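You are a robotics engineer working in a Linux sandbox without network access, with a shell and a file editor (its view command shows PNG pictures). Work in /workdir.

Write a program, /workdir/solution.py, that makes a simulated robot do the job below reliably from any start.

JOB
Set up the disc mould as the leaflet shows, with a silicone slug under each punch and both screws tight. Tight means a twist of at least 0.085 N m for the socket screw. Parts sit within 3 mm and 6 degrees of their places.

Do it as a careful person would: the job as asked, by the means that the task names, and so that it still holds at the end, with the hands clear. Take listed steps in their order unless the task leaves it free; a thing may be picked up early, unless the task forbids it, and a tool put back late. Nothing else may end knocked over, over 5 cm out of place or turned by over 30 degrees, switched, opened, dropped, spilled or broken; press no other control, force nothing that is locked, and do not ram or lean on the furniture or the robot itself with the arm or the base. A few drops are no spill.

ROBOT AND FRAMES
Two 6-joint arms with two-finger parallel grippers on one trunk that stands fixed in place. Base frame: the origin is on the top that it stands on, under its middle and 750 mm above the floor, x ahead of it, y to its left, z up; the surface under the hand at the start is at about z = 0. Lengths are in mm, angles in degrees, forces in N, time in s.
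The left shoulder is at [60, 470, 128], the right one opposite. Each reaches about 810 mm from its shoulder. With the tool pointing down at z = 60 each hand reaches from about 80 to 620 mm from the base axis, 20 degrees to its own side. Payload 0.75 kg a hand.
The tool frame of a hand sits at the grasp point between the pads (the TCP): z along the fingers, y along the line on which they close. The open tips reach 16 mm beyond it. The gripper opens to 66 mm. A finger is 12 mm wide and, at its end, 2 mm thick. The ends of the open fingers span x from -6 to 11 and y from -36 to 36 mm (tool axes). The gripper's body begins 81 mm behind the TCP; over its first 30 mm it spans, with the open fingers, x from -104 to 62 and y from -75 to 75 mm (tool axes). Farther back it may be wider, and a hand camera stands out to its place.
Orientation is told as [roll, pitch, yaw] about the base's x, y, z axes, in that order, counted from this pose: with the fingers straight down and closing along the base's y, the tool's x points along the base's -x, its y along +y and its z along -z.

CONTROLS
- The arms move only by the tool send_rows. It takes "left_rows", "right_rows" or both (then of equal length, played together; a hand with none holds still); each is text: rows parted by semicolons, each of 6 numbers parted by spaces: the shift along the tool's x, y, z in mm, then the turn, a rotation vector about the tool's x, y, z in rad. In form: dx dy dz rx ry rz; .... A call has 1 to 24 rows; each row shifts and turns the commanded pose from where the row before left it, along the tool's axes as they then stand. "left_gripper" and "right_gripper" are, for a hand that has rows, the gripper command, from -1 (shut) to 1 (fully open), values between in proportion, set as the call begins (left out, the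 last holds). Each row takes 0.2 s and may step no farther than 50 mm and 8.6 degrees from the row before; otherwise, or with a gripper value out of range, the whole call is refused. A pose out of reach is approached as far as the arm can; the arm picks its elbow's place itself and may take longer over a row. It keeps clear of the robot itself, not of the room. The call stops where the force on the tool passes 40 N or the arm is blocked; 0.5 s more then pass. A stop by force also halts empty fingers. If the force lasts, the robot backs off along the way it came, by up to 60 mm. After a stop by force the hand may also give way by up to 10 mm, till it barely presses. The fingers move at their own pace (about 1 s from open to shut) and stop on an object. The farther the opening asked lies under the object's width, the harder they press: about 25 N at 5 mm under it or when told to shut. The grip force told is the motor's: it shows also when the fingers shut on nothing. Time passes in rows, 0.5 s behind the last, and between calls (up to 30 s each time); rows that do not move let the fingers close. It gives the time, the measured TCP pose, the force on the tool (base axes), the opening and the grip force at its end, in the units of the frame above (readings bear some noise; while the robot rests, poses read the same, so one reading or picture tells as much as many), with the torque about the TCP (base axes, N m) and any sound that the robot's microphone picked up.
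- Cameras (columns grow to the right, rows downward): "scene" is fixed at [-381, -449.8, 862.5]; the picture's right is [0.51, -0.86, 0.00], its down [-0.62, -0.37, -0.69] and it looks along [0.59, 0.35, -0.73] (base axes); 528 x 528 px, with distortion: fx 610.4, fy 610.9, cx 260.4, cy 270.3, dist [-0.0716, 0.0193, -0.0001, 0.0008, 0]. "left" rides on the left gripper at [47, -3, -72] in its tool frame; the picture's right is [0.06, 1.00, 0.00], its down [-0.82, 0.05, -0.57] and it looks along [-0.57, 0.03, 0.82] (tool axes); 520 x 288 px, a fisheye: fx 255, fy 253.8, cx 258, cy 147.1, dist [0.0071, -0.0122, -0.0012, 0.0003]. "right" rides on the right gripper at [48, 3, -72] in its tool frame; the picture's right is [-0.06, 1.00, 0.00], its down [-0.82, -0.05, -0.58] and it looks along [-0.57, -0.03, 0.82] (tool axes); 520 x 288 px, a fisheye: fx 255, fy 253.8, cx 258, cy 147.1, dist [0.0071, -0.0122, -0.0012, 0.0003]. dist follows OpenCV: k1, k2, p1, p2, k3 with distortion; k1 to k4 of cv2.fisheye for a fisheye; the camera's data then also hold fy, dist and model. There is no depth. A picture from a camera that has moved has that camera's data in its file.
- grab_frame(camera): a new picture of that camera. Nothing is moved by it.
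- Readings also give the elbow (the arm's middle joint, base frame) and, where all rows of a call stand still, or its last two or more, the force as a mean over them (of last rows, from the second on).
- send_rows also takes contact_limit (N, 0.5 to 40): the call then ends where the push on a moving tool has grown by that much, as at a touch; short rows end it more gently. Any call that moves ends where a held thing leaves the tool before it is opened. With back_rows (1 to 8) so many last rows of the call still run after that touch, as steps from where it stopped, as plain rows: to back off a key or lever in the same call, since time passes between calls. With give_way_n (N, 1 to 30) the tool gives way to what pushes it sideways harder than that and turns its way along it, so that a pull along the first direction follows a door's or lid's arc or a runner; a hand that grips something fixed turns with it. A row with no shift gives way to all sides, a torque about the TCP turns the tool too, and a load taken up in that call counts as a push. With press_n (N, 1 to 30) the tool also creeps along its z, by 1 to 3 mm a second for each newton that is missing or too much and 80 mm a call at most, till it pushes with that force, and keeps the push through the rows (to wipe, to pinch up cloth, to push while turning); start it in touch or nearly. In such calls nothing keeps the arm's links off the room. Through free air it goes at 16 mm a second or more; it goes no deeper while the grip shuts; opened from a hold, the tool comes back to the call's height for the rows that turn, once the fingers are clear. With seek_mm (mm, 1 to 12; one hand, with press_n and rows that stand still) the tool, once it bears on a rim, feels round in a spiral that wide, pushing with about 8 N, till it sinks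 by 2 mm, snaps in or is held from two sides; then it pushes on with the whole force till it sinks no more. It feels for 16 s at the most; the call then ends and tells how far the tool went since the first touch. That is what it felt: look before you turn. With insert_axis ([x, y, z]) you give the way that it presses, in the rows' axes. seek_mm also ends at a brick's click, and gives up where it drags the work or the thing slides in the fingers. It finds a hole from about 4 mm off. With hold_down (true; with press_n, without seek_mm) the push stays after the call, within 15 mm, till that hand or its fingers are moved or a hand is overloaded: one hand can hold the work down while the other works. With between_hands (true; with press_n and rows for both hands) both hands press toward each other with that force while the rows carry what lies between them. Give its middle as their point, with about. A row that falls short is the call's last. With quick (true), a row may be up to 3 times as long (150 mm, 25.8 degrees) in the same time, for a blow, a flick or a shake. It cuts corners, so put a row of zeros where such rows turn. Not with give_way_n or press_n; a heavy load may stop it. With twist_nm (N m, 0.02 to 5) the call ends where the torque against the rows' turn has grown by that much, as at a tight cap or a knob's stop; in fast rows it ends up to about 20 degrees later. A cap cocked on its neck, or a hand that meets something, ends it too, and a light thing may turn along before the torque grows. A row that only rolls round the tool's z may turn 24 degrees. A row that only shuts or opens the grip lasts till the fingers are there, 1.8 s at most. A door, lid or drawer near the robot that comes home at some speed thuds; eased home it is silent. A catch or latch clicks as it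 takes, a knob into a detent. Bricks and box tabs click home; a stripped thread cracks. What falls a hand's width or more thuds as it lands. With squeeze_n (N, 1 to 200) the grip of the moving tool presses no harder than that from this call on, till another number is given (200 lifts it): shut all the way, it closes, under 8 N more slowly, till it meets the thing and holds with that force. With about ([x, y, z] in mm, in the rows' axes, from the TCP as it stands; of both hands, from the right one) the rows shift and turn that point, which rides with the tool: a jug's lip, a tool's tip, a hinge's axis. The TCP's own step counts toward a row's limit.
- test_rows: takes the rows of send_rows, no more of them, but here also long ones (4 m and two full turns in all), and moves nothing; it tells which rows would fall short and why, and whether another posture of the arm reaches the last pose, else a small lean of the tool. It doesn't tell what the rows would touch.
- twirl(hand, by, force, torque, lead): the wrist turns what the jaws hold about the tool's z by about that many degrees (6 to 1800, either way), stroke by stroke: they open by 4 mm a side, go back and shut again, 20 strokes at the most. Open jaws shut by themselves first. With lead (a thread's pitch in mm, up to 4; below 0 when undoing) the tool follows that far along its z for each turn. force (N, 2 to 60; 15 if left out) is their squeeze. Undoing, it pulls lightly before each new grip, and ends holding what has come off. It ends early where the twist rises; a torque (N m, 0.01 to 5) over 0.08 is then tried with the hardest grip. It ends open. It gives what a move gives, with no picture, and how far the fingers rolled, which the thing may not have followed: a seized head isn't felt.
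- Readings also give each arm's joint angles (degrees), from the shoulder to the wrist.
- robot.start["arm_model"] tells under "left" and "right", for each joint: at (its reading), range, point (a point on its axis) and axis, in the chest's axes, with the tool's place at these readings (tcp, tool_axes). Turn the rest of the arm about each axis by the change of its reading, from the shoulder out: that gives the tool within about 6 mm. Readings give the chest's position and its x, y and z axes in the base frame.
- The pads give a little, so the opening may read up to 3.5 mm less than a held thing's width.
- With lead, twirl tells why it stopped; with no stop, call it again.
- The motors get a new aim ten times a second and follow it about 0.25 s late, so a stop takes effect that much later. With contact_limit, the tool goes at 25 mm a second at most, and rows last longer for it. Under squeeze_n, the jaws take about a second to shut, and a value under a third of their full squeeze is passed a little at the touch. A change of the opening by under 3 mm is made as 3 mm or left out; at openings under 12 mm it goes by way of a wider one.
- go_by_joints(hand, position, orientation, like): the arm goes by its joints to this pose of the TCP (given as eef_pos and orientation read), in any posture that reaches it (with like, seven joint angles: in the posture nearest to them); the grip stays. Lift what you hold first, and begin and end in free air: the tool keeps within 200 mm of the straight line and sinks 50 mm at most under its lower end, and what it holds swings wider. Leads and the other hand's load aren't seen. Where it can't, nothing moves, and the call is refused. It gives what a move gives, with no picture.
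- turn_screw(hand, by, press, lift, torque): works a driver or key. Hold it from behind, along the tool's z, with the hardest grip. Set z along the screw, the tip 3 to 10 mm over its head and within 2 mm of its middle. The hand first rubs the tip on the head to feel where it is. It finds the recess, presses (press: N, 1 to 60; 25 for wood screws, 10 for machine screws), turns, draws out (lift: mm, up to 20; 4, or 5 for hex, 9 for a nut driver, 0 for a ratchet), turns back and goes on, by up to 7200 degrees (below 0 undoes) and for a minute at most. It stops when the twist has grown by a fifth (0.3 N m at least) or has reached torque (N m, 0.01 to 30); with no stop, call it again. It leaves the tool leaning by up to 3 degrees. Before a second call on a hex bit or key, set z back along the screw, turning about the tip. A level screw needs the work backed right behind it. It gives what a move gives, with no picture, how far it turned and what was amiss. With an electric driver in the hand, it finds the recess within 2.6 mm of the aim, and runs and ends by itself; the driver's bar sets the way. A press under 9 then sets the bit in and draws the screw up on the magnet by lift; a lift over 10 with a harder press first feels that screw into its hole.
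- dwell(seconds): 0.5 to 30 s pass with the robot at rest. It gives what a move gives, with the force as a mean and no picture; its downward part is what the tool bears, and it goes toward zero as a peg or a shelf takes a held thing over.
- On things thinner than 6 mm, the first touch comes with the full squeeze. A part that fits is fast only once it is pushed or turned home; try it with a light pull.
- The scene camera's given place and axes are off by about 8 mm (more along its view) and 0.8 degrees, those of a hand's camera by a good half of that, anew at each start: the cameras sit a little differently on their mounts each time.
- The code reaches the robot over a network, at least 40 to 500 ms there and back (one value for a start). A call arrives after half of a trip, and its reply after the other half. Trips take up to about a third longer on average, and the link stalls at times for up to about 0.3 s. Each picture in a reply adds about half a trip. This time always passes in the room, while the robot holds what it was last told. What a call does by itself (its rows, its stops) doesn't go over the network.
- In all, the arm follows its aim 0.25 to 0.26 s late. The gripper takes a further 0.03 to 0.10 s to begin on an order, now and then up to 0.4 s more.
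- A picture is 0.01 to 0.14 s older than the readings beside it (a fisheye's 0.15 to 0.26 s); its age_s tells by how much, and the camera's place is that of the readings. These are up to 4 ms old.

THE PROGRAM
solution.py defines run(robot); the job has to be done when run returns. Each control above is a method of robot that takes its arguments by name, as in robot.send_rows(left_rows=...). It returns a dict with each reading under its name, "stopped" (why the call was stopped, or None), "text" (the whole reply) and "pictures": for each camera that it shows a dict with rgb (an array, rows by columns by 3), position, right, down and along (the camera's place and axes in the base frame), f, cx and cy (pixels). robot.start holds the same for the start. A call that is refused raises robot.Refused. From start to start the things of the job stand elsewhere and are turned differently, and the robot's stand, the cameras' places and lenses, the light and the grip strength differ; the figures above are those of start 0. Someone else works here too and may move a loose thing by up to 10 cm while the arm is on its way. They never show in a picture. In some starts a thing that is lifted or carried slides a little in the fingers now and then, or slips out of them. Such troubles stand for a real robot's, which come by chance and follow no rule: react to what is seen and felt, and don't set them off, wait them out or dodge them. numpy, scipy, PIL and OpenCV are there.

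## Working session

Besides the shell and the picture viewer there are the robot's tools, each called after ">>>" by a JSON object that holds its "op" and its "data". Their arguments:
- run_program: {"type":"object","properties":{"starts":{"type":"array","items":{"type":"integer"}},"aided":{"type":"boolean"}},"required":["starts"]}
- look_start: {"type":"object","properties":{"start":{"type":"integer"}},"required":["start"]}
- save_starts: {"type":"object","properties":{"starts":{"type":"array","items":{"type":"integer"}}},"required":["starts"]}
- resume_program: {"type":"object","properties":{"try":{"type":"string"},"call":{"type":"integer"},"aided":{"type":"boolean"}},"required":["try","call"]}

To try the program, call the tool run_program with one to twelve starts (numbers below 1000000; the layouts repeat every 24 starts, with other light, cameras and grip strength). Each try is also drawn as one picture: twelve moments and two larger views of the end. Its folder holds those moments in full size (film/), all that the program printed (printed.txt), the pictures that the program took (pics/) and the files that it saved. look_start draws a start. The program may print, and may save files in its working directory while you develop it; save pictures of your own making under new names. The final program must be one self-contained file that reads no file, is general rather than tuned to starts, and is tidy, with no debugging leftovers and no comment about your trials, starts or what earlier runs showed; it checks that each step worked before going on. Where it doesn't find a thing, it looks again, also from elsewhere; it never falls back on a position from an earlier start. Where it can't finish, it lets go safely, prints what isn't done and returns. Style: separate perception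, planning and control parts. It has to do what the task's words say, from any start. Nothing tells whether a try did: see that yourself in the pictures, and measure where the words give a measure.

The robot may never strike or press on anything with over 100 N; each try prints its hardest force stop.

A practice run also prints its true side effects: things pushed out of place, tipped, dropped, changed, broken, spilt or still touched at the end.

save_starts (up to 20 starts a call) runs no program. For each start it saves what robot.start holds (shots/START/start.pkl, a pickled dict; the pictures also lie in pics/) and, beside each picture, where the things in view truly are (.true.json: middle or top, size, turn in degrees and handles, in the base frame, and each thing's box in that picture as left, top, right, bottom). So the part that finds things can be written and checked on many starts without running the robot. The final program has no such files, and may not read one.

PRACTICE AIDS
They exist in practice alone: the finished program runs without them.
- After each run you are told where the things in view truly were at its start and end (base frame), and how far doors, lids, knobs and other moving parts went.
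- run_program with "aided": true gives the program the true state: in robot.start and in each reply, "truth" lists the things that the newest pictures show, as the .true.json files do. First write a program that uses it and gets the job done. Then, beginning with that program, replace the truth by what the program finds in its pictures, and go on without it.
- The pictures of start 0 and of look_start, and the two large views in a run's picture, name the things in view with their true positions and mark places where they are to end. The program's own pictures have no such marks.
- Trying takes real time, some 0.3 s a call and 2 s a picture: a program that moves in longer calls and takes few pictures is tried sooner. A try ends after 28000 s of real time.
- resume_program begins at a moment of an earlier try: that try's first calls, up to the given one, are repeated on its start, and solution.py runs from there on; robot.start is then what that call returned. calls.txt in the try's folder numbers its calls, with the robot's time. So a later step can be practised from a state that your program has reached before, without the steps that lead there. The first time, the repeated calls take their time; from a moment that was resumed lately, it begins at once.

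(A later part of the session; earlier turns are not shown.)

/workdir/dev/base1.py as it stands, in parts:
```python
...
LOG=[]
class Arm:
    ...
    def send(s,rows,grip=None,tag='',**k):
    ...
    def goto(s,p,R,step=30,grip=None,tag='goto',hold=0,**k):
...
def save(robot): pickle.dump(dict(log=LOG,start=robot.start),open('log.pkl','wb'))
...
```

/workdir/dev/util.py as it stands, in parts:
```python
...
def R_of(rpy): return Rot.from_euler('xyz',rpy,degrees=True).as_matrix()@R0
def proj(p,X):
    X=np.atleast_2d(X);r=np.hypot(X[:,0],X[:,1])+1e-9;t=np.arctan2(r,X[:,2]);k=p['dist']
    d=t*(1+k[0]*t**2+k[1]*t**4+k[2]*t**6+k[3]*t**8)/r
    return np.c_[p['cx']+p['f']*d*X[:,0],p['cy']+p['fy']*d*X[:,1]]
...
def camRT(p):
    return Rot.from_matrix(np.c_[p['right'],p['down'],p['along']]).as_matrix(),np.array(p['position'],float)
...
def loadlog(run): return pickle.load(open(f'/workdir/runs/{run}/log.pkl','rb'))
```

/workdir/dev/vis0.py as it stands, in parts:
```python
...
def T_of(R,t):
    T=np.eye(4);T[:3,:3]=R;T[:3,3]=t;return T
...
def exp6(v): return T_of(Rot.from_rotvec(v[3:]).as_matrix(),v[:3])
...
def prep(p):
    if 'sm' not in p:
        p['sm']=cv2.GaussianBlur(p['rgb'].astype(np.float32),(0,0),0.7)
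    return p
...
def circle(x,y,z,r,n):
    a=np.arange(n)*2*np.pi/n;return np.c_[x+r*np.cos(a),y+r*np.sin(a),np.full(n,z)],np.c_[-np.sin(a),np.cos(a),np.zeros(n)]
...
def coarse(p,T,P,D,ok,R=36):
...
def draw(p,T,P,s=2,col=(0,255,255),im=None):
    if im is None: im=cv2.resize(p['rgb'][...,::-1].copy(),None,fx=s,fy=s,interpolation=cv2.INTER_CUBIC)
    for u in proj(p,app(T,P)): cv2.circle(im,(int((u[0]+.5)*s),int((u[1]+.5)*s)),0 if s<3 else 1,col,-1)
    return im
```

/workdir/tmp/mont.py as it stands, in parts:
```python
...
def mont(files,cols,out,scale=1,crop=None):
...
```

```bash
cd /workdir; cat > dev/bol.py <<'E'
from dev.vis0 import *
from dev.fing import NOM
G,Ts=pickle.load(open('tmp/fing.pkl','rb'))
def fmask(p,Tct,gap):
    A,B,C,Dd=G.reshape(4,3);m=np.zeros((288,520),np.uint8)
    for sg in(-1,1):
        Q=np.array([Dd,(Dd+A)/2,A,B,(B+C)/2,C,C+(C-B)*.3])*[1,sg,1]+[0,sg*gap/2,0];u=proj(p,app(Tct,Q))
        ex=260+sg*300;u=np.r_[u,[[ex,400],[ex,u[0,1]-15],[u[0,0],u[0,1]-5]]]
        cv2.fillPoly(m,[np.round(u).astype(np.int32)],1)
    m=cv2.dilate(m,np.ones((7,7)))
    return lambda uv:m[np.clip(uv[:,1].astype(int),0,287),np.clip(uv[:,0].astype(int),0,519)]==0
B0=np.array([-12,36,15.3,68,13,6.2,68,13,3,88,3.])
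def model(g):
    c,sp,r,px,py,pr,sx,sy,sr,tx,tr=g;l=[circle(c+k*sp,0,28,r,40) for k in(-1,0,1)]
    for s in(-1,1): l+=[circle(c+s*px,-s*py,28,pr,20),circle(c+s*sx,s*sy,28,sr,12)]
    l.append(circle(tx,0,28,tr,12));Q=[(100,33,28),(-100,33,28),(-100,-33,28),(100,-33,28)]
    l+=[seg(Q[i-1],Q[i],50 if i%2 else 18) for i in range(4)]
    return cat(l)
if __name__=='__main__':
  obs=[];ims=[]
  for ri,run in enumerate(sys.argv[1:]):
    d=loadlog(run);t=[t for t in d['start']['truth'] if t['name']=='mould bolster'][0]
    Tb=T_of(Rot.from_euler('z',t['yaw'],degrees=True).as_matrix(),np.r_[t['centre'][:2],0])
    for e in d['log']:
        if e['kind']!='pic' or e['tag']!='bol':continue
        h=e['h'];p=prep(e['pic']);Tct=Ts[ri*2+(h=='right')];r=e['r'];Tt=T_of(R_of(r[h+'_orientation']),r[h+'_eef_pos'])
        if np.linalg.norm(Tt[:3,3]-e['cp'])>30: continue
        Rc,tc=camRT(p);Tt=T_of(Rc,tc)@inv(NOM[h])
        T=Tct@inv(Tt)@Tb;P,D,_=model(B0);ok=fmask(p,Tct,66)
        T,sc,o=max([fit(p,T1,P,D,ok) for T1 in coarse(p,T,P,D,ok)],key=lambda a:a[1])
        obs.append(dict(run=run,h=h,p=p,T=T,sc=sc,o=o,Tct=Tct,Tb=Tb,r=r,e=e))
  print(np.sort([o['sc'] for o in obs])[::6])
  good=[o for o in obs if o['sc']>.6]
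  g=B0.copy()
  for it in range(3):
    H=0;b=0;rs=[]
    for o in good:
        oo=o['o'];sw=np.sqrt(oo['w'])
        def f(x):
            P,D,_=model(g+x[7:]);return (((proj(o['p'],app(o['T']@exp6(x[:6]),P[oo['idx']]))-oo['pt'])*oo['n']).sum(1)+x[6]*0)*sw
        x=np.zeros(7+len(g));r=f(x);J=np.stack([(f(x+np.eye(len(x))[k]*1e-5)-r)/1e-5 for k in range(len(x))],1)
        Jp=J[:,:6];Pj=np.eye(len(r))-Jp@np.linalg.pinv(Jp);Jg=Pj@J[:,7:];H=H+Jg.T@Jg;b=b+Jg.T@r;rs.append((Pj@r).std())
    g-=np.linalg.solve(H,b);print(g,np.mean(rs))
    P,D,_=model(g)
    for o in good: o['T'],o['sc'],o['o']=fit(o['p'],o['T'],P,D,fmask(o['p'],o['Tct'],66),sig=(1.5,1,.8,.7))
  srt=sorted(obs,key=lambda o:o['sc'])
  mont([draw(o['p'],o['T'],P,1) for o in srt[:6]+srt[40:43]],3,'tmp/a.png')
  pickle.dump([dict(run=o['run'],h=o['h'],Tt=o['Tb']@inv(o['T'])@o['Tct'],r=o['r'],cp=o['e']['cp'],cR=o['e']['cR'],sc=o['sc'],cam=camRT(o['p']),Tb=o['Tb']) for o in good],open('tmp/bolobs.pkl','wb'))
E
time python3 -m dev.bol 004_start{0,1,5,8}; python3 - <<'E'
from dev.vis0 import *
O=pickle.load(open('tmp/bolobs.pkl','rb'))
import itertools
for k,g in itertools.groupby(O,lambda o:(o['run'],o['h'])):
    A=[]
    for o in g:
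        r=o['r'];h=o['h'];R=R_of(r[h+'_orientation']);A.append(np.r_[o['Tt'][:3,3]-r[h+'_eef_pos'],np.degrees(Rot.from_matrix(o['Tt'][:3,:3]@R.T).as_rotvec())])
    A=np.array(A);print(k,len(A),A.mean(0),A.std(0))
E
```

```text
[0.78 0.81 0.82 0.83 0.83 0.84 0.84 0.85 0.86 0.86 0.87 0.88 0.89 0.89 0.9  0.9  0.91 0.91 0.92 0.92 0.93 0.93]
[-12.02  35.9   15.07  67.84  12.95   5.98  67.88  12.96   2.51  87.83   2.92] 0.2769254731042832
[-12.02  35.9   15.07  67.84  12.95   5.98  67.88  12.97   2.49  87.83   2.92] 0.18479103656972884
[-12.02  35.9   15.07  67.84  12.95   5.98  67.88  12.97   2.49  87.83   2.92] 0.18498966880882065
('004_start0', 'left') 22 [-3.13 -0.72  3.27 -2.25  2.95  1.78] [1.38 0.54 0.44 0.13 0.29 0.44]
('004_start0', 'right') 22 [ 1.46 -7.25  0.08  0.03  4.11 -0.74] [1.39 0.94 0.56 0.15 0.41 0.44]
('004_start1', 'left') 22 [-7.02 -6.52  2.12 -2.47  1.27  1.36] [0.75 0.37 0.94 0.06 0.12 0.14]
('004_start5', 'left') 22 [-1.34 -5.57  0.31 -0.58 -1.18  0.68] [0.61 0.47 0.39 0.11 0.15 0.23]
('004_start5', 'right') 22 [ 0.38 -0.22  4.13  0.93  2.26 -3.11] [0.49 0.51 0.34 0.18 0.32 0.11]
('004_start8', 'left') 22 [ 1.17  1.43 -1.61  0.06  0.89  2.06] [0.58 0.43 0.16 0.11 0.19 0.05]
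real	0m44.226s
user	0m43.441s
sys	0m1.439s
```

View /workdir/tmp/a.png

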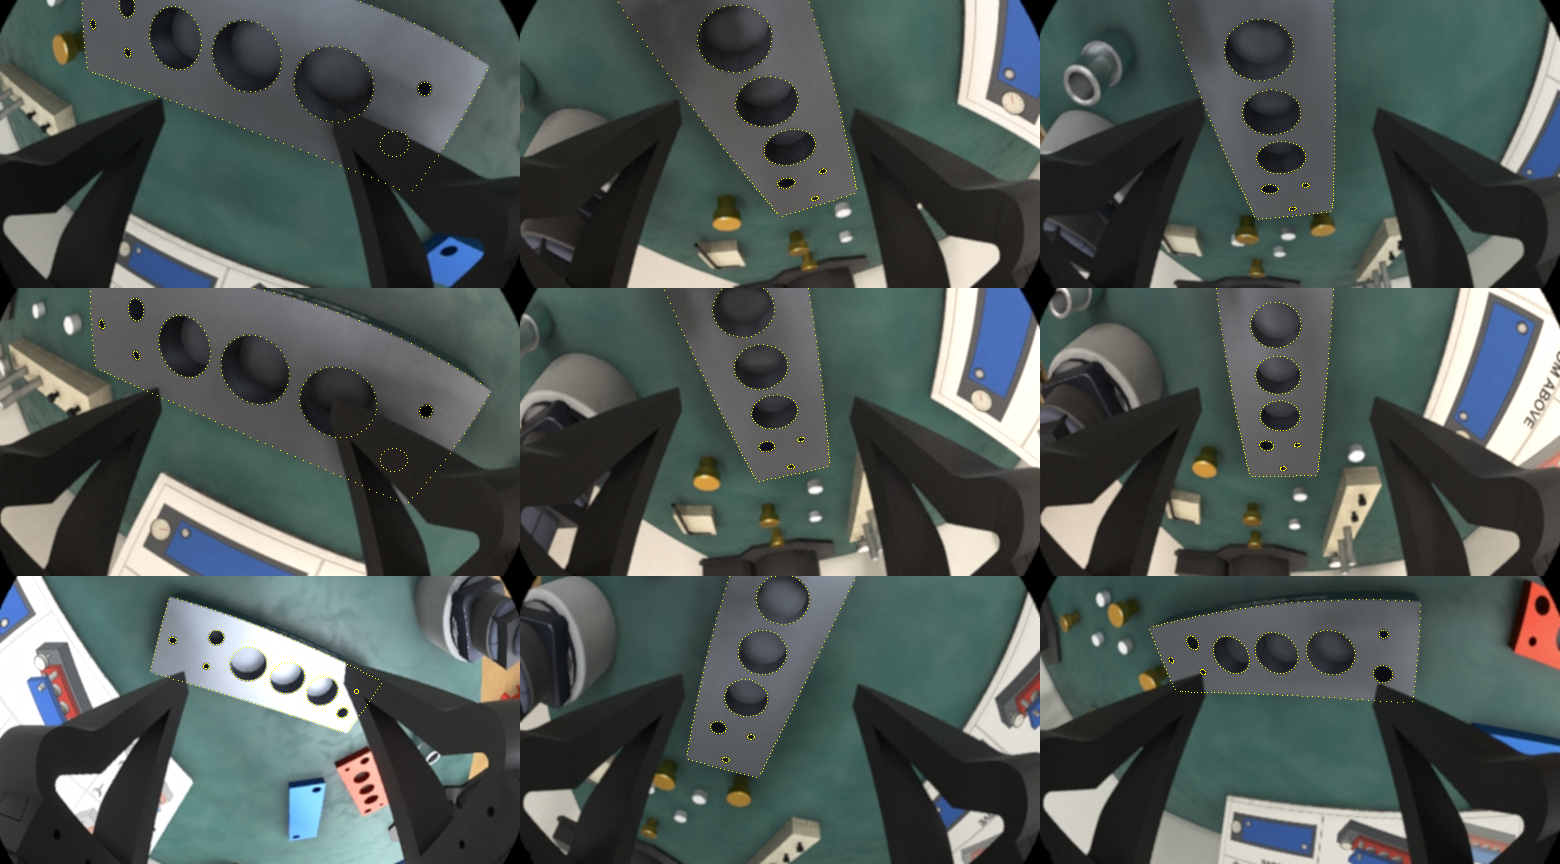

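```bash
cd /workdir; cat > dev/kin.py <<'E'
from dev.vis0 import *
def chain(h,q):
    """q: 6 joints in degrees as read -> axes, points, tool"""
    s=1 if h=='right' else -1;q=np.radians(q)
    rot=lambda a,t:Rot.from_rotvec(np.array(a,float)*t).as_matrix()
    P=np.array([60,-470*s,128.]);ax=[];pt=[]
    R=np.eye(3);ax.append(R@[0,0,s]);pt.append(P);R=R@rot([0,0,s],q[0])
    ax.append(R@[0,1,0]);pt.append(P);R=R@rot([0,1,0],q[1]);P=P+R@[59.55,0,300]
    ax.append(R@[0,1,0]);pt.append(P);R=R@rot([0,1,0],q[2]-np.pi/2);P=P+R@[300,0,0]
    ax.append(R@[s,0,0]);pt.append(P);R=R@rot([s,0,0],q[3])
    ax.append(R@[0,1,0]);pt.append(P);R=R@rot([0,1,0],q[4])
    ax.append(R@[s,0,0]);pt.append(P);R=R@rot([s,0,0],q[5]);P=P+R@[199.7,0,0]
    return np.array(ax),np.array(pt),T_of(R@np.array([[0,0,1.],[0,1,0],[-1,0,0]]),P)
def q6(r,h): return np.delete(r[h+'_joint angles'],2)
def jac(h,q):
    ax,pt,T=chain(h,q);return np.vstack([np.cross(ax,T[:3,3]-pt).T,ax.T]),T
def diff(A,B): return np.r_[A[:3,3]-B[:3,3],Rot.from_matrix(A[:3,:3]@B[:3,:3].T).as_rotvec()]
def ik(h,T,q):
    q=np.array(q,float)
    for i in range(6):
        J,T0=jac(h,q);q+=np.degrees(np.linalg.solve(J,diff(T,T0)))
    return q
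def Tread(r,h): return T_of(R_of(r[h+'_orientation']),r[h+'_eef_pos'])
E
python3 - <<'E'
from dev.kin import *
O=pickle.load(open('tmp/bolobs.pkl','rb'))
import itertools
U=np.array([1,1,1,57.3,57.3,57.3])
for k,g in itertools.groupby(O,lambda o:(o['run'],o['h'])):
    g=list(g);h=k[1];A=[];Y=[];fk=[];DQ=[];TQ=[]
    for o in g:
        r=o['r'];q=q6(r,h);J,T=jac(h,q);Tr=Tread(r,h);fk.append(diff(T,Tr)*U)
        y=diff(o['Tt'],Tr);Rt=Tr[:3,:3];B=np.zeros((6,6));B[:3,:3]=Rt;B[3:,3:]=Rt
        d=Tr[:3,3]-o['Tb'][:3,3];W=np.zeros((6,3));W[0,0]=W[1,1]=1;W[:,2]=[-d[1],d[0],0,0,0,1]
        A.append(np.c_[J,B,W]*(U*[1,1,1,3,3,3])[:,None]);Y.append(y*U*[1,1,1,3,3,3])
        qr=ik(h,Tr,q);DQ.append(ik(h,T_of(o['cR'],o['cp']),q)-qr)
        TQ.append(J.T@np.r_[np.array(r[h+'_ft_force'])/1000,r[h+'_moment']])
    A=np.vstack(A);Y=np.concatenate(Y);pr=np.r_[[.03]*6,[.5]*3,[.005]*3,.3,.3,.005]
    x=np.linalg.solve(A.T@A/.3**2+np.diag(pr**-2.),A.T@Y/.3**2);res=(Y-A@x).reshape(-1,6)/[1,1,1,3,3,3]
    print(k,'dq',np.degrees(x[:6]),'tool',x[6:12]*U,'\n   res',res.std(0),'fk',np.mean(fk,0))
    DQ=np.array(DQ);TQ=np.array(TQ)
    print('   band',np.percentile(DQ,10,0),np.percentile(DQ,90,0),'kp',np.array([np.polyfit(np.radians(DQ[:,j]),TQ[:,j],1)[0] for j in range(6)]))
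    if k==('004_start0','right'): print(np.c_[res,DQ][:14])
E
```

```text
('004_start0', 'left') dq [-0.93 -0.9   0.68  3.71 -1.02 -0.82] tool [-0.67  0.25  1.25  0.13 -0.06  0.02] 
   res [0.18 0.26 0.37 0.08 0.09 0.05] fk [-0.01  0.05 -0.08  0.04  0.01 -0.05]
   band [-0.23 -1.92 -0.92  0.88 -0.48 -0.77] [ 0.15 -0.1   0.35  1.38  0.23  0.07] kp [   8.17   13.36 -235.61   -7.9   183.1    -3.76]
('004_start0', 'right') dq [-2.14 -0.18  0.46  4.55  1.02 -2.24] tool [-0.63 -0.1  -1.83 -0.08 -0.05 -0.06] 
   res [0.29 0.38 0.35 0.15 0.14 0.09] fk [-0.03 -0.06  0.   -0.03  0.01  0.05]
   band [-0.31 -1.34 -0.52  0.36 -0.6  -0.62] [0.1  0.04 0.69 0.87 0.23 0.21] kp [ -29.3   -10.49 -243.99   -4.72   86.78    1.4 ]
[[-0.43 -0.1  -0.09  0.04 -0.12  0.02 -0.05 -0.18 -0.06  0.56 -0.3  -0.19]
 [-0.23 -0.32 -0.02 -0.06 -0.06 -0.08 -0.14 -1.71  0.87  0.82 -0.6  -0.5 ]
 [-0.12 -0.2   0.29  0.03  0.16  0.18 -0.38 -0.93  0.01  1.2  -0.34 -0.93]
 [-0.21  0.21 -0.37 -0.17 -0.25 -0.1  -0.25  0.27 -0.73  0.87  0.13 -0.23]
 [ 0.22 -0.31  0.22  0.07  0.01 -0.11 -0.12 -1.28  0.47  0.85 -0.54 -0.56]
 [ 0.24  0.12  0.56  0.08  0.01  0.02 -0.25 -1.04  0.27  0.64  0.13 -0.26]
 [-0.13 -0.48 -0.21 -0.09  0.07 -0.05  0.06  0.06 -0.41  0.88  0.14 -0.26]
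 [-0.11  0.39  0.39 -0.08 -0.   -0.17 -0.41 -1.22  0.43  0.57 -0.39 -0.46]
 [ 0.97  1.11  1.06 -0.47  0.44  0.03 -0.22  0.04 -0.86  0.3   0.37 -0.22]
 [-0.33  0.3  -0.04 -0.14 -0.06 -0.07 -0.12 -0.17 -0.03  0.56 -0.46 -0.13]
 [ 0.11 -0.24 -0.3   0.12  0.05  0.14 -0.08 -1.38  0.78  0.68 -0.83 -0.66]
 [ 0.05 -0.36  0.29  0.13 -0.05 -0.11  0.15 -1.3   0.59  0.61 -0.58 -0.17]
 [ 0.02  0.14  0.15  0.1   0.06 -0.    0.02 -1.32 -0.53  0.54  0.22  0.28]
 [-0.39  0.33  0.25 -0.08 -0.13 -0.07  0.07 -0.24 -0.03  0.63 -0.36 -0.  ]]
('004_start1', 'left') dq [ 0.35 -0.48  0.33  1.68 -2.05  0.46] tool [-0.75  0.08  1.14  0.02  0.02 -0.01] 
   res [0.27 0.29 0.31 0.05 0.08 0.07] fk [-0.06  0.08 -0.01  0.03 -0.01 -0.05]
   band [-0.33 -1.77 -1.05  0.95 -0.4  -0.94] [ 0.08 -0.21  0.13  1.48  0.48 -0.03] kp [ -23.75   -3.52 -276.36    3.1   197.61   -1.77]
('004_start5', 'left') dq [ 0.72  0.24 -0.39 -1.28 -0.73  0.86] tool [-0.73  0.15  0.21  0.13  0.08 -0.03] 
   res [0.25 0.15 0.25 0.05 0.12 0.06] fk [-0.08  0.14 -0.01  0.04  0.02 -0.04]
   band [-0.14 -2.26 -0.21  0.83 -0.89 -0.5 ] [ 0.1  -0.81  0.88  1.22 -0.19  0.24] kp [ -57.91   42.72 -141.67   10.95  112.6    -2.98]
('004_start5', 'right') dq [-0.79 -0.39 -0.22  2.05  0.64  2.72] tool [-1.05  0.47 -0.42 -0.14 -0.03  0.07] 
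   res [0.57 0.33 0.3  0.12 0.16 0.11] fk [-0.   -0.07 -0.03 -0.02  0.02  0.03]
   band [-0.19 -1.34 -0.79  0.46 -0.42 -0.65] [0.14 0.11 0.49 0.86 0.32 0.2 ] kp [ -40.77    9.5  -270.5    -1.75  140.53   -0.85]
('004_start8', 'left') dq [-0.38 -0.05  0.36  0.58 -0.12  1.47] tool [-0.79  0.1   0.21  0.05  0.17 -0.04] 
   res [0.21 0.14 0.17 0.05 0.09 0.03] fk [ 0.02  0.11 -0.02  0.03  0.02 -0.02]
   band [-0.31 -1.59 -1.07  0.93 -0.37 -0.93] [ 0.13 -0.13  0.32  1.48  0.56 -0.05] kp [ -42.59   -3.61 -234.76    0.76  117.69   -2.74]
```

```bash
cd /workdir; python3 - <<'E'
from dev.kin import *
d=loadlog('004_start5')
for e in [e for e in d['log'] if e['kind']=='move' and e['h']=='left'][:20]:
    r=e['r'];h='left';q=q6(r,h);Tr=Tread(r,h);qr=ik(h,Tr,q);qc=ik(h,T_of(e['cR'],e['cp']),q);J,_=jac(h,q)
    print(e['tag'],q,qc-qr,J.T@np.r_[np.array(r[h+'_ft_force'])/1000,r[h+'_moment']]*1 if 0 else np.r_[(J[:3]/1000).T@r[h+'_ft_force']+J[3:].T@r[h+'_moment']])
E
```

```text
goto [ 36.3 -22.6 118.3  -0.4  84.6  -3.6] [ 0.1  -0.41  0.    0.42  0.14 -0.05] [ 0.12  0.06 -2.14  0.08 -1.16 -0.03]
goto [ 30.5 -35.9 140.3  -0.5  75.7  10.3] [-0.72 -0.26  0.48  0.51 -0.31 -0.55] [ 0.06 -0.16 -1.77  0.17 -0.78  0.02]
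grip [ 30.5 -36.  140.6  -0.5  75.6  10.3] [-0.73 -0.13  0.19  0.51 -0.15 -0.55] [ 0.07  0.04 -1.68  0.16 -0.91  0.02]
grip [ 30.2 -36.3 140.7  -0.4  75.4  10.2] [-0.5   0.18  0.06  0.48  0.09 -0.52] [ 0.09 -0.29 -0.99  0.03  0.01 -0.  ]
grip [ 29.9 -36.3 140.7  -0.3  75.4   9.8] [-0.09  0.12  0.03  0.36  0.09 -0.08] [ 0.08 -0.3  -0.75  0.04 -0.3   0.01]
grip [ 30.2 -36.3 140.7  -0.4  75.4  10.1] [-0.38  0.11  0.02  0.46  0.1  -0.4 ] [-0.19 -0.25 -1.84 -0.13 -0.95  0.02]
grip [ 30.2 -36.4 140.8  -0.5  75.4  10.1] [-0.4   0.15 -0.05  0.56  0.1  -0.44] [-0.16 -0.07 -1.08 -0.16 -0.55 -0.  ]
grip [ 30.1 -36.4 140.8  -0.5  75.4  10.1] [-0.39  0.18 -0.08  0.56  0.11 -0.43] [-0.08 -0.14 -1.4  -0.01 -0.68  0.03]
goto [ 57.6 -16.9 123.3  -0.7  73.9  -1.6] [-0.06  0.47 -0.86  0.74  0.11 -0.86] [0.19 0.51 2.35 0.17 1.17 0.04]
goto [73.3 42.  50.1 -0.8 89.3 35.1] [ 0.02  0.05 -1.1   0.87  0.38  0.15] [-0.42  1.63  3.93 -0.07  2.98 -0.03]
goto [74.6 41.1 56.2 -0.9 78.1 27.2] [-0.01 -2.38  0.57  0.89 -0.78 -0.48] [-0.41 -0.41 -4.1  -0.14 -3.56  0.03]
goto [73.6 38.5 55.6 -0.7 83.8  2.5] [-0.1  -2.38 -0.02  0.75 -0.22 -0.03] [ 0.38  1.69 -0.83  0.06 -1.76  0.01]
goto [ 74.9  38.1  60.4  -1.2  76.5 -27.9] [ 0.03 -1.96  0.34  1.09 -0.44 -0.67] [ 0.06 -0.63 -3.9   0.03 -3.1   0.03]
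goto [ 71.3  28.4  71.9  -0.4  72.4 -20.7] [ 0.09 -2.2   0.88  0.91 -0.9   0.23] [ 0.3   0.23 -3.41  0.   -2.75 -0.06]
goto [75.  33.1 62.2 -1.1 82.3  3.9] [-0.09 -0.61  0.02  1.03 -0.29  0.18] [-0.19  0.85  3.33  0.04  2.43 -0.  ]
goto [ 72.5  29.1  75.4  -0.8  64.  -32. ] [-0.09 -2.26  0.86  1.23 -0.81 -0.5 ] [ 0.5  -0.16 -3.51  0.05 -2.54 -0.02]
goto [ 73.   29.   67.4  -0.7  74.4 -37.9] [ 0.02 -1.17 -0.13  0.83 -0.31 -0.04] [-0.5   1.5   2.28 -0.08  1.09  0.06]
goto [75.4 26.  78.1 -1.2 65.5 29.6] [ 0.1  -2.22  0.86  0.84 -1.01 -0.02] [-0.11  0.05 -3.69 -0.02 -2.74 -0.  ]
goto [75.3 22.5 86.9 -1.6 55.2  2.5] [-0.22 -1.99  0.41  1.16 -0.54 -0.49] [-0.03  0.37 -3.25  0.   -2.29  0.03]
goto [74.1 43.2 45.1 -1.1 92.2 22.5] [-0.17 -1.19  0.96  1.11 -0.98  0.24] [0.4  1.73 3.79 0.13 2.98 0.  ]
```

```bash
cd /workdir; cat > dev/base2.py <<'E'
def T_of(R,t):
    T=np.eye(4);T[:3,:3]=R;T[:3,3]=t;return T
def chain(h,q):
    s=1 if h=='right' else -1;q=np.radians(q)
    rot=lambda a,t:Rot.from_rotvec(np.array(a,float)*t).as_matrix()
    P=np.array([60,-470*s,128.]);ax=[];pt=[]
    R=np.eye(3);ax.append(R@[0,0,s]);pt.append(P);R=R@rot([0,0,s],q[0])
    ax.append(R@[0,1,0]);pt.append(P);R=R@rot([0,1,0],q[1]);P=P+R@[59.55,0,300]
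    ax.append(R@[0,1,0]);pt.append(P);R=R@rot([0,1,0],q[2]-np.pi/2);P=P+R@[300,0,0]
    ax.append(R@[s,0,0]);pt.append(P);R=R@rot([s,0,0],q[3])
    ax.append(R@[0,1,0]);pt.append(P);R=R@rot([0,1,0],q[4])
    ax.append(R@[s,0,0]);pt.append(P);R=R@rot([s,0,0],q[5]);P=P+R@[199.7,0,0]
    return np.array(ax),np.array(pt),T_of(R@np.array([[0,0,1.],[0,1,0],[-1,0,0]]),P)
def q6(r,h): return np.delete(r[h+'_joint angles'],2)
def jac(h,q):
    ax,pt,T=chain(h,q);return np.vstack([np.cross(ax,T[:3,3]-pt).T,ax.T]),T
def diff(A,B): return np.r_[A[:3,3]-B[:3,3],Rot.from_matrix(A[:3,:3]@B[:3,:3].T).as_rotvec()]
def ik(h,T,q):
    q=np.array(q,float)
    for i in range(6):
        J,T0=jac(h,q);q+=np.degrees(np.linalg.solve(J,diff(T,T0)))
    return q
def jgo(A,p,rpy):
    A.r=A.robot.go_by_joints(hand=A.h,position=list(map(float,p)),orientation=list(map(float,rpy)));A.cp=np.array(p,float);A.cR=R_of(rpy)
    LOG.append(dict(kind='move',tag='jgo',h=A.h,r=A.r,cp=A.cp,cR=A.cR))
def qrows(A,qs,tag,**k):
    rows=[];p,R=A.cp,A.cR
    for q in qs:
        T=chain(A.h,q)[2];rows.append(np.r_[R.T@(T[:3,3]-p),Rot.from_matrix(R.T@T[:3,:3]).as_rotvec()]);p,R=T[:3,3],T[:3,:3]
    A.send(rows,tag=tag,**k)
Arm.show=lambda s,t:None
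E
cat dev/base1.py dev/base2.py > solution.py; cat >> solution.py <<'E'
def run(robot):
    A=Arm(robot,'right');rng=np.random.default_rng(0)
    try:
        jgo(A,[230,-250,220],[0,0,50])
        A.goto([180,-40,120],R_of([0,-8,70]))
        q0=ik(A.h,T_of(A.cR,A.cp),q6(A.r,A.h))
        amp=np.array([.5,1.8,1.4,.8,1.1,1.1])
        for f in list(np.arange(0,1.01,1/8))+list(np.arange(1,-1.01,-1/8))+list(np.arange(-1,1.01,1/8)):
            qrows(A,[q0+f*amp],'ramp')
        for i in range(3): qrows(A,[q0+amp]*5,'wait')
        for k in range(12):
            q=q0+rng.uniform(-1,1,6)*[.5,1,1,1,1,1]
            qrows(A,[q],'pre')
            n=12;w=2 if k<6 else 3
            qrows(A,[q+amp*(1-.85*(i//w)/(24//w-1))*(-1)**(i//w)*(i<22) for i in range(24)],'dither%d'%w)
    finally: save(robot)
E
```

```text
(no output)
```

>>> {"op": "run_program", "data": {"starts": [5]}}

```text
start 5: the program ran to its end; ended at 138 s after 72 calls; force stops 0; side effects: none; picture: runs/005_start5/film.png
truly, at the start (base frame, mm): mould bolster middle [213.0, -67.0, 14.0], turned -90.0 degrees; cavity insert middle [22.0, 91.0, 20.0], turned -124.0 degrees; silicone slug middle [145.0, -238.0, 6.0], turned -62.0 degrees; brass punch middle [103.0, -121.0, 14.0], turned -52.0 degrees; cavity insert middle [-11.0, 182.0, 20.0], turned -65.0 degrees; silicone slug middle [221.0, -193.0, 6.0], turned -94.0 degrees; brass punch middle [134.0, -293.0, 14.0], turned -110.0 degrees; cavity insert middle [52.0, 248.0, 20.0], turned -63.0 degrees; silicone slug middle [243.0, -278.0, 6.0], turned -123.0 degrees; brass punch middle [82.0, -339.0, 14.0], turned -85.0 degrees; retainer plate middle [160.0, 132.0, 6.0], turned -77.0 degrees; press plate middle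 [295.0, 213.0, 6.0], turned -67.0 degrees; guide pillar middle [295.0, -250.0, 44.0], turned -88.0 degrees; guide pillar middle [297.0, -300.0, 44.0], turned -88.0 degrees; stem thermometer middle [299.0, -358.0, 28.0], turned -88.0 degrees; socket screw middle [292.0, -160.0, 26.0], turned -88.0 degrees
truly, at the end (base frame, mm): mould bolster middle [213.0, -67.0, 14.0], turned -90.0 degrees; cavity insert middle [22.0, 91.0, 20.0], turned -124.0 degrees; silicone slug middle [145.0, -238.0, 6.0], turned -62.0 degrees; brass punch middle [103.0, -121.0, 14.0], turned -52.0 degrees; cavity insert middle [-11.0, 182.0, 20.0], turned -65.0 degrees; silicone slug middle [221.0, -193.0, 6.0], turned -94.0 degrees; brass punch middle [134.0, -293.0, 14.0], turned -110.0 degrees; cavity insert middle [52.0, 248.0, 20.0], turned -63.0 degrees; silicone slug middle [243.0, -278.0, 6.0], turned -123.0 degrees; brass punch middle [82.0, -339.0, 14.0], turned -85.0 degrees; retainer plate middle [160.0, 132.0, 6.0], turned -77.0 degrees; press plate middle [295.0, 213.0, 6.0], turned -67.0 degrees; guide pillar middle [295.0, -250.0, 44.0], turned -88.0 degrees; guide pillar middle [297.0, -300.0, 44.0], turned -88.0 degrees; stem thermometer middle [299.0, -358.0, 28.0], turned -88.0 degrees; socket screw middle [292.0, -160.0, 26.0], turned -88.0 degrees
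```

```bash
cd /workdir; python3 - <<'E'
from dev.kin import *
d=loadlog('005_start5');q0=None
for e in d['log']:
    r=e['r'];h='right';q=q6(r,h);Tr=Tread(r,h);qr=ik(h,Tr,q);qc=ik(h,T_of(e['cR'],e['cp']),q)
    if e['tag']=='ramp' and q0 is None:q0=qc
    if e['tag']=='pre':continue
    print(e['tag'][:7],'%.2f'%(qc-(q0 if q0 is not None else qc))[1],(qr-q0) if e['tag'] in('ramp','wait') else '',qc-qr, Tr[:3,3]-e['cp'] if e['tag']!='ramp' else '')
E
```

```text
jgo 0.00  [ 0.2  -1.16  0.22  0.14 -0.46 -0.1 ] [ 1.8 -0.1 -4.5]
goto 0.00  [ 0.04 -0.35 -0.85 -0.12 -0.4  -0.12] [-1.6 -5.5 -7.5]
ramp 0.00 [-0.01  0.49  0.67  0.11  0.34  0.16] [ 0.01 -0.49 -0.67 -0.11 -0.34 -0.16] 
ramp 0.23 [-0.04  0.74  0.65  0.13  0.31  0.12] [ 0.1  -0.52 -0.47 -0.03 -0.17  0.02] 
ramp 0.45 [-0.04  0.83  0.62  0.13  0.25  0.12] [ 0.17 -0.38 -0.27  0.07  0.03  0.16] 
ramp 0.67 [0.01 1.03 0.65 0.26 0.41 0.22] [ 0.17 -0.36 -0.12  0.04  0.01  0.19] 
ramp 0.90 [0.11 1.38 0.57 0.31 0.73 0.3 ] [ 0.14 -0.48  0.13  0.09 -0.18  0.25] 
ramp 1.12 [0.2  1.37 0.82 0.32 0.7  0.39] [ 0.11 -0.25  0.06  0.18 -0.01  0.3 ] 
ramp 1.35 [0.23 1.67 0.99 0.42 0.63 0.87] [ 0.15 -0.32  0.07  0.18  0.2  -0.05] 
ramp 1.58 [0.25 1.73 1.18 0.59 0.85 0.83] [ 0.19 -0.16  0.04  0.12  0.11  0.13] 
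ramp 1.80 [0.27 1.86 1.58 0.74 0.81 0.89] [ 0.23 -0.06 -0.18  0.06  0.29  0.21] 
ramp 1.80 [0.29 1.89 1.57 0.75 0.89 0.91] [ 0.21 -0.09 -0.17  0.05  0.21  0.19] 
ramp 1.58 [0.28 1.94 1.63 0.77 0.98 0.89] [ 0.16 -0.36 -0.4  -0.07 -0.02  0.07] 
ramp 1.35 [0.26 1.86 1.74 0.56 0.97 0.96] [ 0.12 -0.51 -0.69  0.04 -0.14 -0.13] 
ramp 1.12 [0.28 1.9  1.64 0.36 1.05 0.76] [ 0.03 -0.78 -0.77  0.14 -0.36 -0.07] 
ramp 0.90 [0.33 1.93 1.53 0.33 0.93 0.82] [-0.08 -1.03 -0.83  0.07 -0.38 -0.27] 
ramp 0.67 [0.31 1.91 1.47 0.2  0.72 0.75] [-0.12 -1.24 -0.94  0.1  -0.31 -0.34] 
ramp 0.45 [ 0.2   1.9   1.19  0.33  0.7  -0.01] [-0.08 -1.45 -0.84 -0.13 -0.42  0.29] 
ramp 0.23 [ 0.17  1.8   1.06  0.29  0.42 -0.03] [-0.11 -1.58 -0.89 -0.19 -0.29  0.16] 
ramp -0.00 [ 0.16  1.63  0.88  0.25  0.38 -0.02] [-0.16 -1.63 -0.88 -0.25 -0.38  0.02] 
ramp -0.22 [ 0.01  1.42  0.66  0.22  0.21 -0.16] [-0.07 -1.65 -0.84 -0.32 -0.34  0.02] 
ramp -0.45 [ 0.04  1.2   0.37 -0.17  0.06 -0.07] [-0.17 -1.65 -0.72 -0.03 -0.33 -0.2 ] 
ramp -0.67 [ 0.06  0.88  0.17 -0.21  0.07 -0.05] [-0.24 -1.55 -0.7  -0.09 -0.48 -0.37] 
ramp -0.90 [-0.03  0.68  0.13 -0.18 -0.19 -0.64] [-0.22 -1.58 -0.83 -0.22 -0.36  0.09] 
ramp -1.13 [-0.18  0.67 -0.29 -0.18 -0.16 -0.79] [-0.13 -1.79 -0.58 -0.32 -0.53  0.1 ] 
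ramp -1.35 [-0.19  0.41 -0.36 -0.31 -0.23 -0.85] [-0.19 -1.76 -0.69 -0.29 -0.6   0.02] 
ramp -1.58 [-0.15  0.1  -0.44 -0.67 -0.42 -0.76] [-0.29 -1.67 -0.79 -0.03 -0.54 -0.21] 
ramp -1.80 [-0.25 -0.24 -0.51 -0.59 -0.72 -0.89] [-0.25 -1.56 -0.89 -0.21 -0.38 -0.21] 
ramp -1.80 [-0.27 -0.28 -0.54 -0.6  -0.75 -0.9 ] [-0.23 -1.52 -0.87 -0.2  -0.35 -0.2 ] 
ramp -1.57 [-0.25 -0.35 -0.57 -0.61 -0.85 -0.89] [-0.18 -1.23 -0.65 -0.09 -0.12 -0.08] 
ramp -1.35 [-0.32 -0.34 -0.62 -0.47 -0.81 -1.11] [-0.06 -1.01 -0.43 -0.13 -0.01  0.29] 
ramp -1.13 [-0.3  -0.37 -0.59 -0.52 -0.41 -0.68] [-0.01 -0.75 -0.29  0.02 -0.28 -0.  ] 
ramp -0.90 [-0.31 -0.39 -0.56 -0.52 -0.42 -0.69] [ 0.06 -0.51 -0.14  0.12 -0.13  0.14] 
ramp -0.67 [-0.33 -0.34 -0.48 -0.19 -0.37 -0.75] [ 0.14 -0.34 -0.04 -0.11 -0.04  0.34] 
ramp -0.45 [-0.37 -0.35 -0.13 -0.16 -0.41 -0.8 ] [ 0.24 -0.1  -0.22 -0.04  0.13  0.52] 
ramp -0.22 [-0.19 -0.14  0.01 -0.08  0.03 -0.26] [ 0.13 -0.09 -0.19 -0.03 -0.17  0.12] 
ramp 0.00 [-0.08  0.28  0.02 -0.03  0.11 -0.27] [ 0.08 -0.28 -0.02  0.03 -0.11  0.27] 
ramp 0.23 [-0.09  0.42  0.3  -0.01  0.09 -0.17] [ 0.15 -0.19 -0.12  0.11  0.05  0.31] 
ramp 0.45 [ 0.09  0.61  0.58 -0.06  0.13  0.52] [ 0.04 -0.16 -0.23  0.26  0.15 -0.25] 
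ramp 0.67 [0.09 0.74 0.95 0.21 0.2  0.51] [ 0.1  -0.07 -0.43  0.09  0.22 -0.1 ] 
ramp 0.90 [0.23 0.89 1.07 0.13 0.34 0.69] [ 0.02  0.01 -0.37  0.27  0.21 -0.14] 
ramp 1.12 [0.25 1.22 1.12 0.29 0.54 0.75] [ 0.06 -0.1  -0.25  0.21  0.14 -0.06] 
ramp 1.35 [0.43 1.46 1.16 0.3  0.57 0.93] [-0.06 -0.11 -0.11  0.3   0.25 -0.1 ] 
ramp 1.58 [0.44 1.73 1.31 0.48 0.84 0.97] [-0.01 -0.15 -0.08  0.22  0.12 -0.01] 
ramp 1.80 [0.42 2.07 1.46 0.66 1.04 0.98] [ 0.08 -0.27 -0.06  0.14  0.06  0.12] 
wait 1.80 [0.43 2.08 1.53 0.67 1.05 0.98] [ 0.07 -0.28 -0.13  0.13  0.05  0.12] [ 0.76 -0.89 -2.8 ]
wait 1.80 [0.42 2.08 1.56 0.68 1.13 0.97] [ 0.08 -0.28 -0.16  0.12 -0.03  0.13] [ 0.66 -1.29 -2.9 ]
wait 1.80 [0.42 2.12 1.56 0.69 1.17 0.97] [ 0.08 -0.32 -0.16  0.1  -0.07  0.13] [ 0.56 -1.49 -3.3 ]
dither2 -0.46  [ 0.04 -0.99 -0.22 -0.08 -0.23 -0.03] [-0.48 -1.88 -9.03]
dither2 0.46  [-0.04 -1.   -0.32  0.15 -0.16 -0.27] [-0.53 -2.44 -9.47]
dither2 -0.93  [ 0.06 -0.74 -0.61  0.17  0.04 -0.06] [ 0.18 -3.19 -9.  ]
dither2 -0.15  [-0.15 -1.11 -0.43  0.17 -0.1  -0.14] [ -1.34  -2.29 -11.11]
dither2 -0.23  [-0.24 -0.65 -0.83  0.15 -0.12 -0.34] [-2.57 -4.34 -9.5 ]
dither2 -0.22  [-0.1  -0.83 -0.49  0.27 -0.07 -0.2 ] [-0.63 -2.67 -9.25]
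dither3 0.78  [-0.04 -0.93 -0.55  0.18  0.12 -0.3 ] [ -0.45  -2.77 -10.01]
dither3 -0.32  [-0.22 -0.69 -0.8   0.18 -0.05 -0.21] [-2.19 -3.82 -9.81]
dither3 0.67  [-0.28 -0.83 -0.54  0.09 -0.09 -0.42] [-2.71 -2.75 -9.25]
dither3 -0.70  [ 0.18 -0.78 -0.51  0.13 -0.12  0.13] [ 0.94 -3.37 -8.99]
dither3 -0.60  [-0.16 -1.3  -0.2   0.27 -0.14 -0.26] [ -0.76  -1.36 -11.4 ]
dither3 0.88  [-0.31 -1.31 -0.02 -0.11  0.03 -0.35] [ -2.75   0.32 -10.31]
```

```bash
cd /workdir
mkdir -p src; cat > src/00_head.py <<'E'
"""Sets up the disc mould: inserts, retainer plate, screws, slugs, punches, pillars, press plate, thermometer.

Parts of the file:
  shapes      what the parts and the robot measure
  perception  shapes fitted to the pictures of the hand cameras, and the arms calibrated from them
  planning    kinematics, clearances, choice of grasps and paths
  control     moves, grips and insertions
  job         the leaflet's steps, each one checked

Lengths are in mm. Poses are 4 x 4 matrices; a_b is the pose of frame b in frame a.
"""
import itertools
from dataclasses import dataclass, field

import cv2
import numpy as np
from numpy.linalg import inv, norm
from scipy.spatial.transform import Rotation

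UP = np.array([0.0, 0.0, 1.0])
TOOL_DOWN = np.diag([-1.0, 1.0, -1.0])


class Trouble(Exception):
    """A step did not work."""


def pose(position=(0, 0, 0), rotation=None):
    matrix = np.eye(4)
    matrix[:3, 3] = position
    if rotation is not None:
        matrix[:3, :3] = rotation
    return matrix


def turn(rotvec):
    return cv2.Rodrigues(np.array(rotvec, float))[0]


def rotvec_of(rotation):
    return Rotation.from_matrix(rotation).as_rotvec()


def flat_pose(x, y, yaw=0.0, z=0.0):
    """An upright pose; yaw in degrees."""
    return pose((x, y, z), turn(UP * np.radians(yaw)))


def yaw_of(matrix):
    return np.degrees(np.arctan2(matrix[1, 0], matrix[0, 0]))


def tilt_of(matrix):
    return np.degrees(np.arccos(np.clip(matrix[2, 2], -1, 1)))


def wrap(degrees, period=360.0):
    return (degrees + period / 2) % period - period / 2


def step_pose(step):
    """The pose of a shift and a rotation vector."""
    return pose(step[:3], turn(step[3:6]))


def step_of(matrix):
    return np.r_[matrix[:3, 3], rotvec_of(matrix[:3, :3])]


def pose_gap(a, b):
    """Shift and turn, in their parent's axes, that take pose b to pose a."""
    return np.r_[a[:3, 3] - b[:3, 3], rotvec_of(a[:3, :3] @ b[:3, :3].T)]


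def shifted(matrix, shift):
    return pose(shift) @ matrix


def carry(matrix, points):
    return np.asarray(points, float) @ matrix[:3, :3].T + matrix[:3, 3]
E
cat > src/30_kin.py <<'E'


# ======================================================================================================
# Planning: kinematics
# ======================================================================================================

class Arm:
    """Kinematics of one arm. Joints, in degrees: waist, shoulder, elbow, forearm roll, wrist pitch, wrist roll."""

    UPPER = np.array([59.55, 0.0, 300.0])
    FOREARM = 300.0
    HAND = 199.7
    LOW = np.array([-170.0, -100.0, 22.0, -100.0, 12.0, -171.0])
    HIGH = np.array([170.0, 66.0, 165.0, 100.0, 122.0, 171.0])

    def __init__(self, side):
        self.sign = 1 if side == "right" else -1
        self.shoulder = np.array([60.0, -470.0 * self.sign, 128.0])

    def chain(self, joints):
        """The joints' axes, a point on each, and the tool's pose."""
        s = self.sign
        local_axes = ((0, 0, s), (0, 1, 0), (0, 1, 0), (s, 0, 0), (0, 1, 0), (s, 0, 0))
        links = ((0, 0, 0), self.UPPER, (self.FOREARM, 0, 0), (0, 0, 0), (0, 0, 0), (self.HAND, 0, 0))
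        rotation, point, axes, points = np.eye(3), self.shoulder, [], []
        for angle, axis, link in zip(np.radians(joints - np.array([0, 0, 90, 0, 0, 0])), local_axes, links):
            axes.append(rotation @ axis)
            points.append(point)
            rotation = rotation @ turn(np.multiply(axis, angle))
            point = point + rotation @ link
        return np.array(axes), np.array(points), pose(point, rotation @ turn((0, np.pi / 2, 0)))

    def tool(self, joints):
        return self.chain(joints)[2]

    def jacobian(self, joints, point=None):
        """Shift of a point on the tool and turn of the tool, per degree of each joint."""
        axes, points, tool = self.chain(joints)
        point = tool[:3, 3] if point is None else point
        return np.radians(np.vstack([np.cross(axes, point - points).T, axes.T]))

    def joints(self, tool):
        """Joints for a tool pose, with the elbow up and the wrist bent down; stretched where out of reach."""
        wrist = tool[:3, 3] - self.HAND * tool[:3, 2] - self.shoulder
        azimuth = np.arctan2(wrist[1], wrist[0])
        upper, span = norm(self.UPPER), norm(wrist)
        at_shoulder = np.arccos(np.clip((upper ** 2 + span ** 2 - self.FOREARM ** 2) / (2 * upper * span), -1, 1))
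        at_elbow = np.arccos(np.clip((upper ** 2 + self.FOREARM ** 2 - span ** 2) / (2 * upper * self.FOREARM), -1, 1))
        crank = np.arctan2(self.UPPER[0], self.UPPER[2])
        shoulder = np.pi / 2 - np.arcsin(wrist[2] / span) - at_shoulder - crank
        elbow = np.pi - at_elbow + crank
        forearm = turn(UP * azimuth) @ turn((0, shoulder + elbow - np.pi / 2, 0))
        m = forearm.T @ tool[:3, :3] @ turn((0, -np.pi / 2, 0))
        wrist_joints = (self.sign * np.arctan2(m[1, 0], -m[2, 0]), np.arccos(np.clip(m[0, 0], -1, 1)),
                        self.sign * np.arctan2(m[0, 1], m[0, 2]))
        return np.degrees(np.r_[self.sign * azimuth, shoulder, elbow, wrist_joints])

    def margin(self, joints):
        """Degrees to the nearest joint limit."""
        return min((joints - self.LOW).min(), (self.HIGH - joints).min())

    def overhang(self, joints):
        """How far the top of the upper arm leans out behind the shoulder, away from the bench's middle."""
        return -self.UPPER[2] * np.sin(np.radians(joints[1])) * np.sin(np.radians(joints[0]))
E
cat > dev/survey_dev.py <<'E'
import pickle
LOG=[]
class DevHand:
    def __init__(s,robot,h):
        s.robot=robot;s.h=h;s.arm=Arm(h);s.r=robot.start;s.cmd=s.read()
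        s.r=robot.go_by_joints(hand=h,position=s.r[h+'_eef_pos'],orientation=s.r[h+'_orientation'])
    def read(s): return pose(s.r[s.h+'_eef_pos'],Rotation.from_euler('xyz',s.r[s.h+'_orientation'],degrees=True).as_matrix()@TOOL_DOWN)
    def goj(s,q1):
        q0=s.arm.joints(s.cmd);n=1
        while True:
            Ts=[s.cmd]+[s.arm.tool(q0+(q1-q0)*(i+1)/n) for i in range(n)]
            rows=np.array([step_of(inv(a)@b) for a,b in zip(Ts,Ts[1:])])
            if norm(rows[:,:3],axis=1).max()<40 and norm(rows[:,3:],axis=1).max()<.145:break
            n+=1
        rows=np.r_[rows,np.zeros((1,6))]
        for i in range(0,len(rows),24):
            s.r=s.robot.send_rows(**{s.h+'_rows':';'.join(' '.join('%.5f'%v for v in r) for r in rows[i:i+24])})
            if s.r['stopped']:print('STOP',s.h,q1,s.r['stopped'])
        s.cmd=Ts[-1]
    def go(s,T): s.goj(s.arm.joints(T))
    def pic(s,tag):
        r=s.robot.grab_frame(camera=s.h);LOG.append(dict(kind='pic',tag=tag,h=s.h,r=s.r,pic=r['pictures'][s.h],truth=r.get('truth'),cmd=s.cmd))
def tool_at(p,yaw,lean): return pose(p,turn(UP*np.radians(yaw))@turn((0,-np.radians(lean),0))@TOOL_DOWN)
def run(robot):
    H={h:DevHand(robot,h) for h in('left','right')}
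    b=np.array([t for t in robot.start['truth'] if t['name']=='mould bolster'][0]['centre'])
    try:
        for h,A in H.items(): A.goj(np.array([35,-8,100,0,112,0.]))
        for h,A in H.items():
            sg=A.arm.sign
            for w in (35,65,95): A.goj(np.array([w,-8,105,0,112,0.]));A.pic('near')
            for w in (85,68,52): A.goj(np.array([w,12,90,0,92,0.]));A.pic('far')
            az=np.degrees(np.arctan2(b[1]-A.arm.shoulder[1],b[0]-60));u=turn(UP*np.radians(az))[:,0]
            for dy,back,z,lean in((0,60,140,0),(-50,40,120,0),(45,30,120,5),(0,70,110,20)):
                A.go(tool_at(np.r_[b[:2],0]-u*back+UP*z,az+dy*sg,lean));A.pic('bol')
            A.goj(np.array([35,-8,100,0,112,0.]))
    finally: pickle.dump(dict(log=LOG,start=robot.start),open('log.pkl','wb'))
E
cat src/00_head.py src/30_kin.py dev/survey_dev.py > solution.py; python3 - <<'E'
from solution import *
import pickle
np.set_printoptions(precision=2,suppress=True)
d=pickle.load(open('shots/0/start.pkl','rb'))
for h in('left','right'):
    a=Arm(h);q=np.delete(d[h+'_joint angles'],2);print(a.tool(q)[:3,3],d[h+'_eef_pos'])
    for q in ([30,10,80,20,70,-120],[35,-8,100,0,112,0],[95,-8,105,0,112,0],[85,12,90,0,92,0],[52,12,90,0,92,0]):
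        T=a.tool(np.array(q,float));print(a.joints(T),T[:3,3],T[:3,2])
E
```

```text
[395.63 470.82 203.96] [395.5, 470.7, 203.8]
[  30.   10.   80.   20.   70. -120.] [442.77 174.9  236.76] [ 0.14 -0.45 -0.88]
[ 35.  -8. 100.   0. 112.   0.] [253.16 334.74 240.46] [-0.33  0.23 -0.91]
[ 95.  -8. 105.  -0. 112.  -0.] [ 40.99 252.66 222.15] [ 0.04  0.48 -0.87]
[85. 12. 90.  0. 92. -0.] [ 91.88 105.64 152.92] [-0.02  0.24 -0.97]
[52. 12. 90.  0. 92. -0.] [285.18 181.78 152.92] [-0.15  0.19 -0.97]
[ 283.18 -352.33  303.53] [283.4, -352.4, 303.7]
[  30.   10.   80.   20.   70. -120.] [ 442.77 -174.9   236.76] [ 0.14  0.45 -0.88]
[ 35.  -8. 100.   0. 112.   0.] [ 253.16 -334.74  240.46] [-0.33 -0.23 -0.91]
[ 95.  -8. 105.  -0. 112.  -0.] [  40.99 -252.66  222.15] [ 0.04 -0.48 -0.87]
[85. 12. 90.  0. 92. -0.] [  91.88 -105.64  152.92] [-0.02 -0.24 -0.97]
[52. 12. 90.  0. 92. -0.] [ 285.18 -181.78  152.92] [-0.15 -0.19 -0.97]
```

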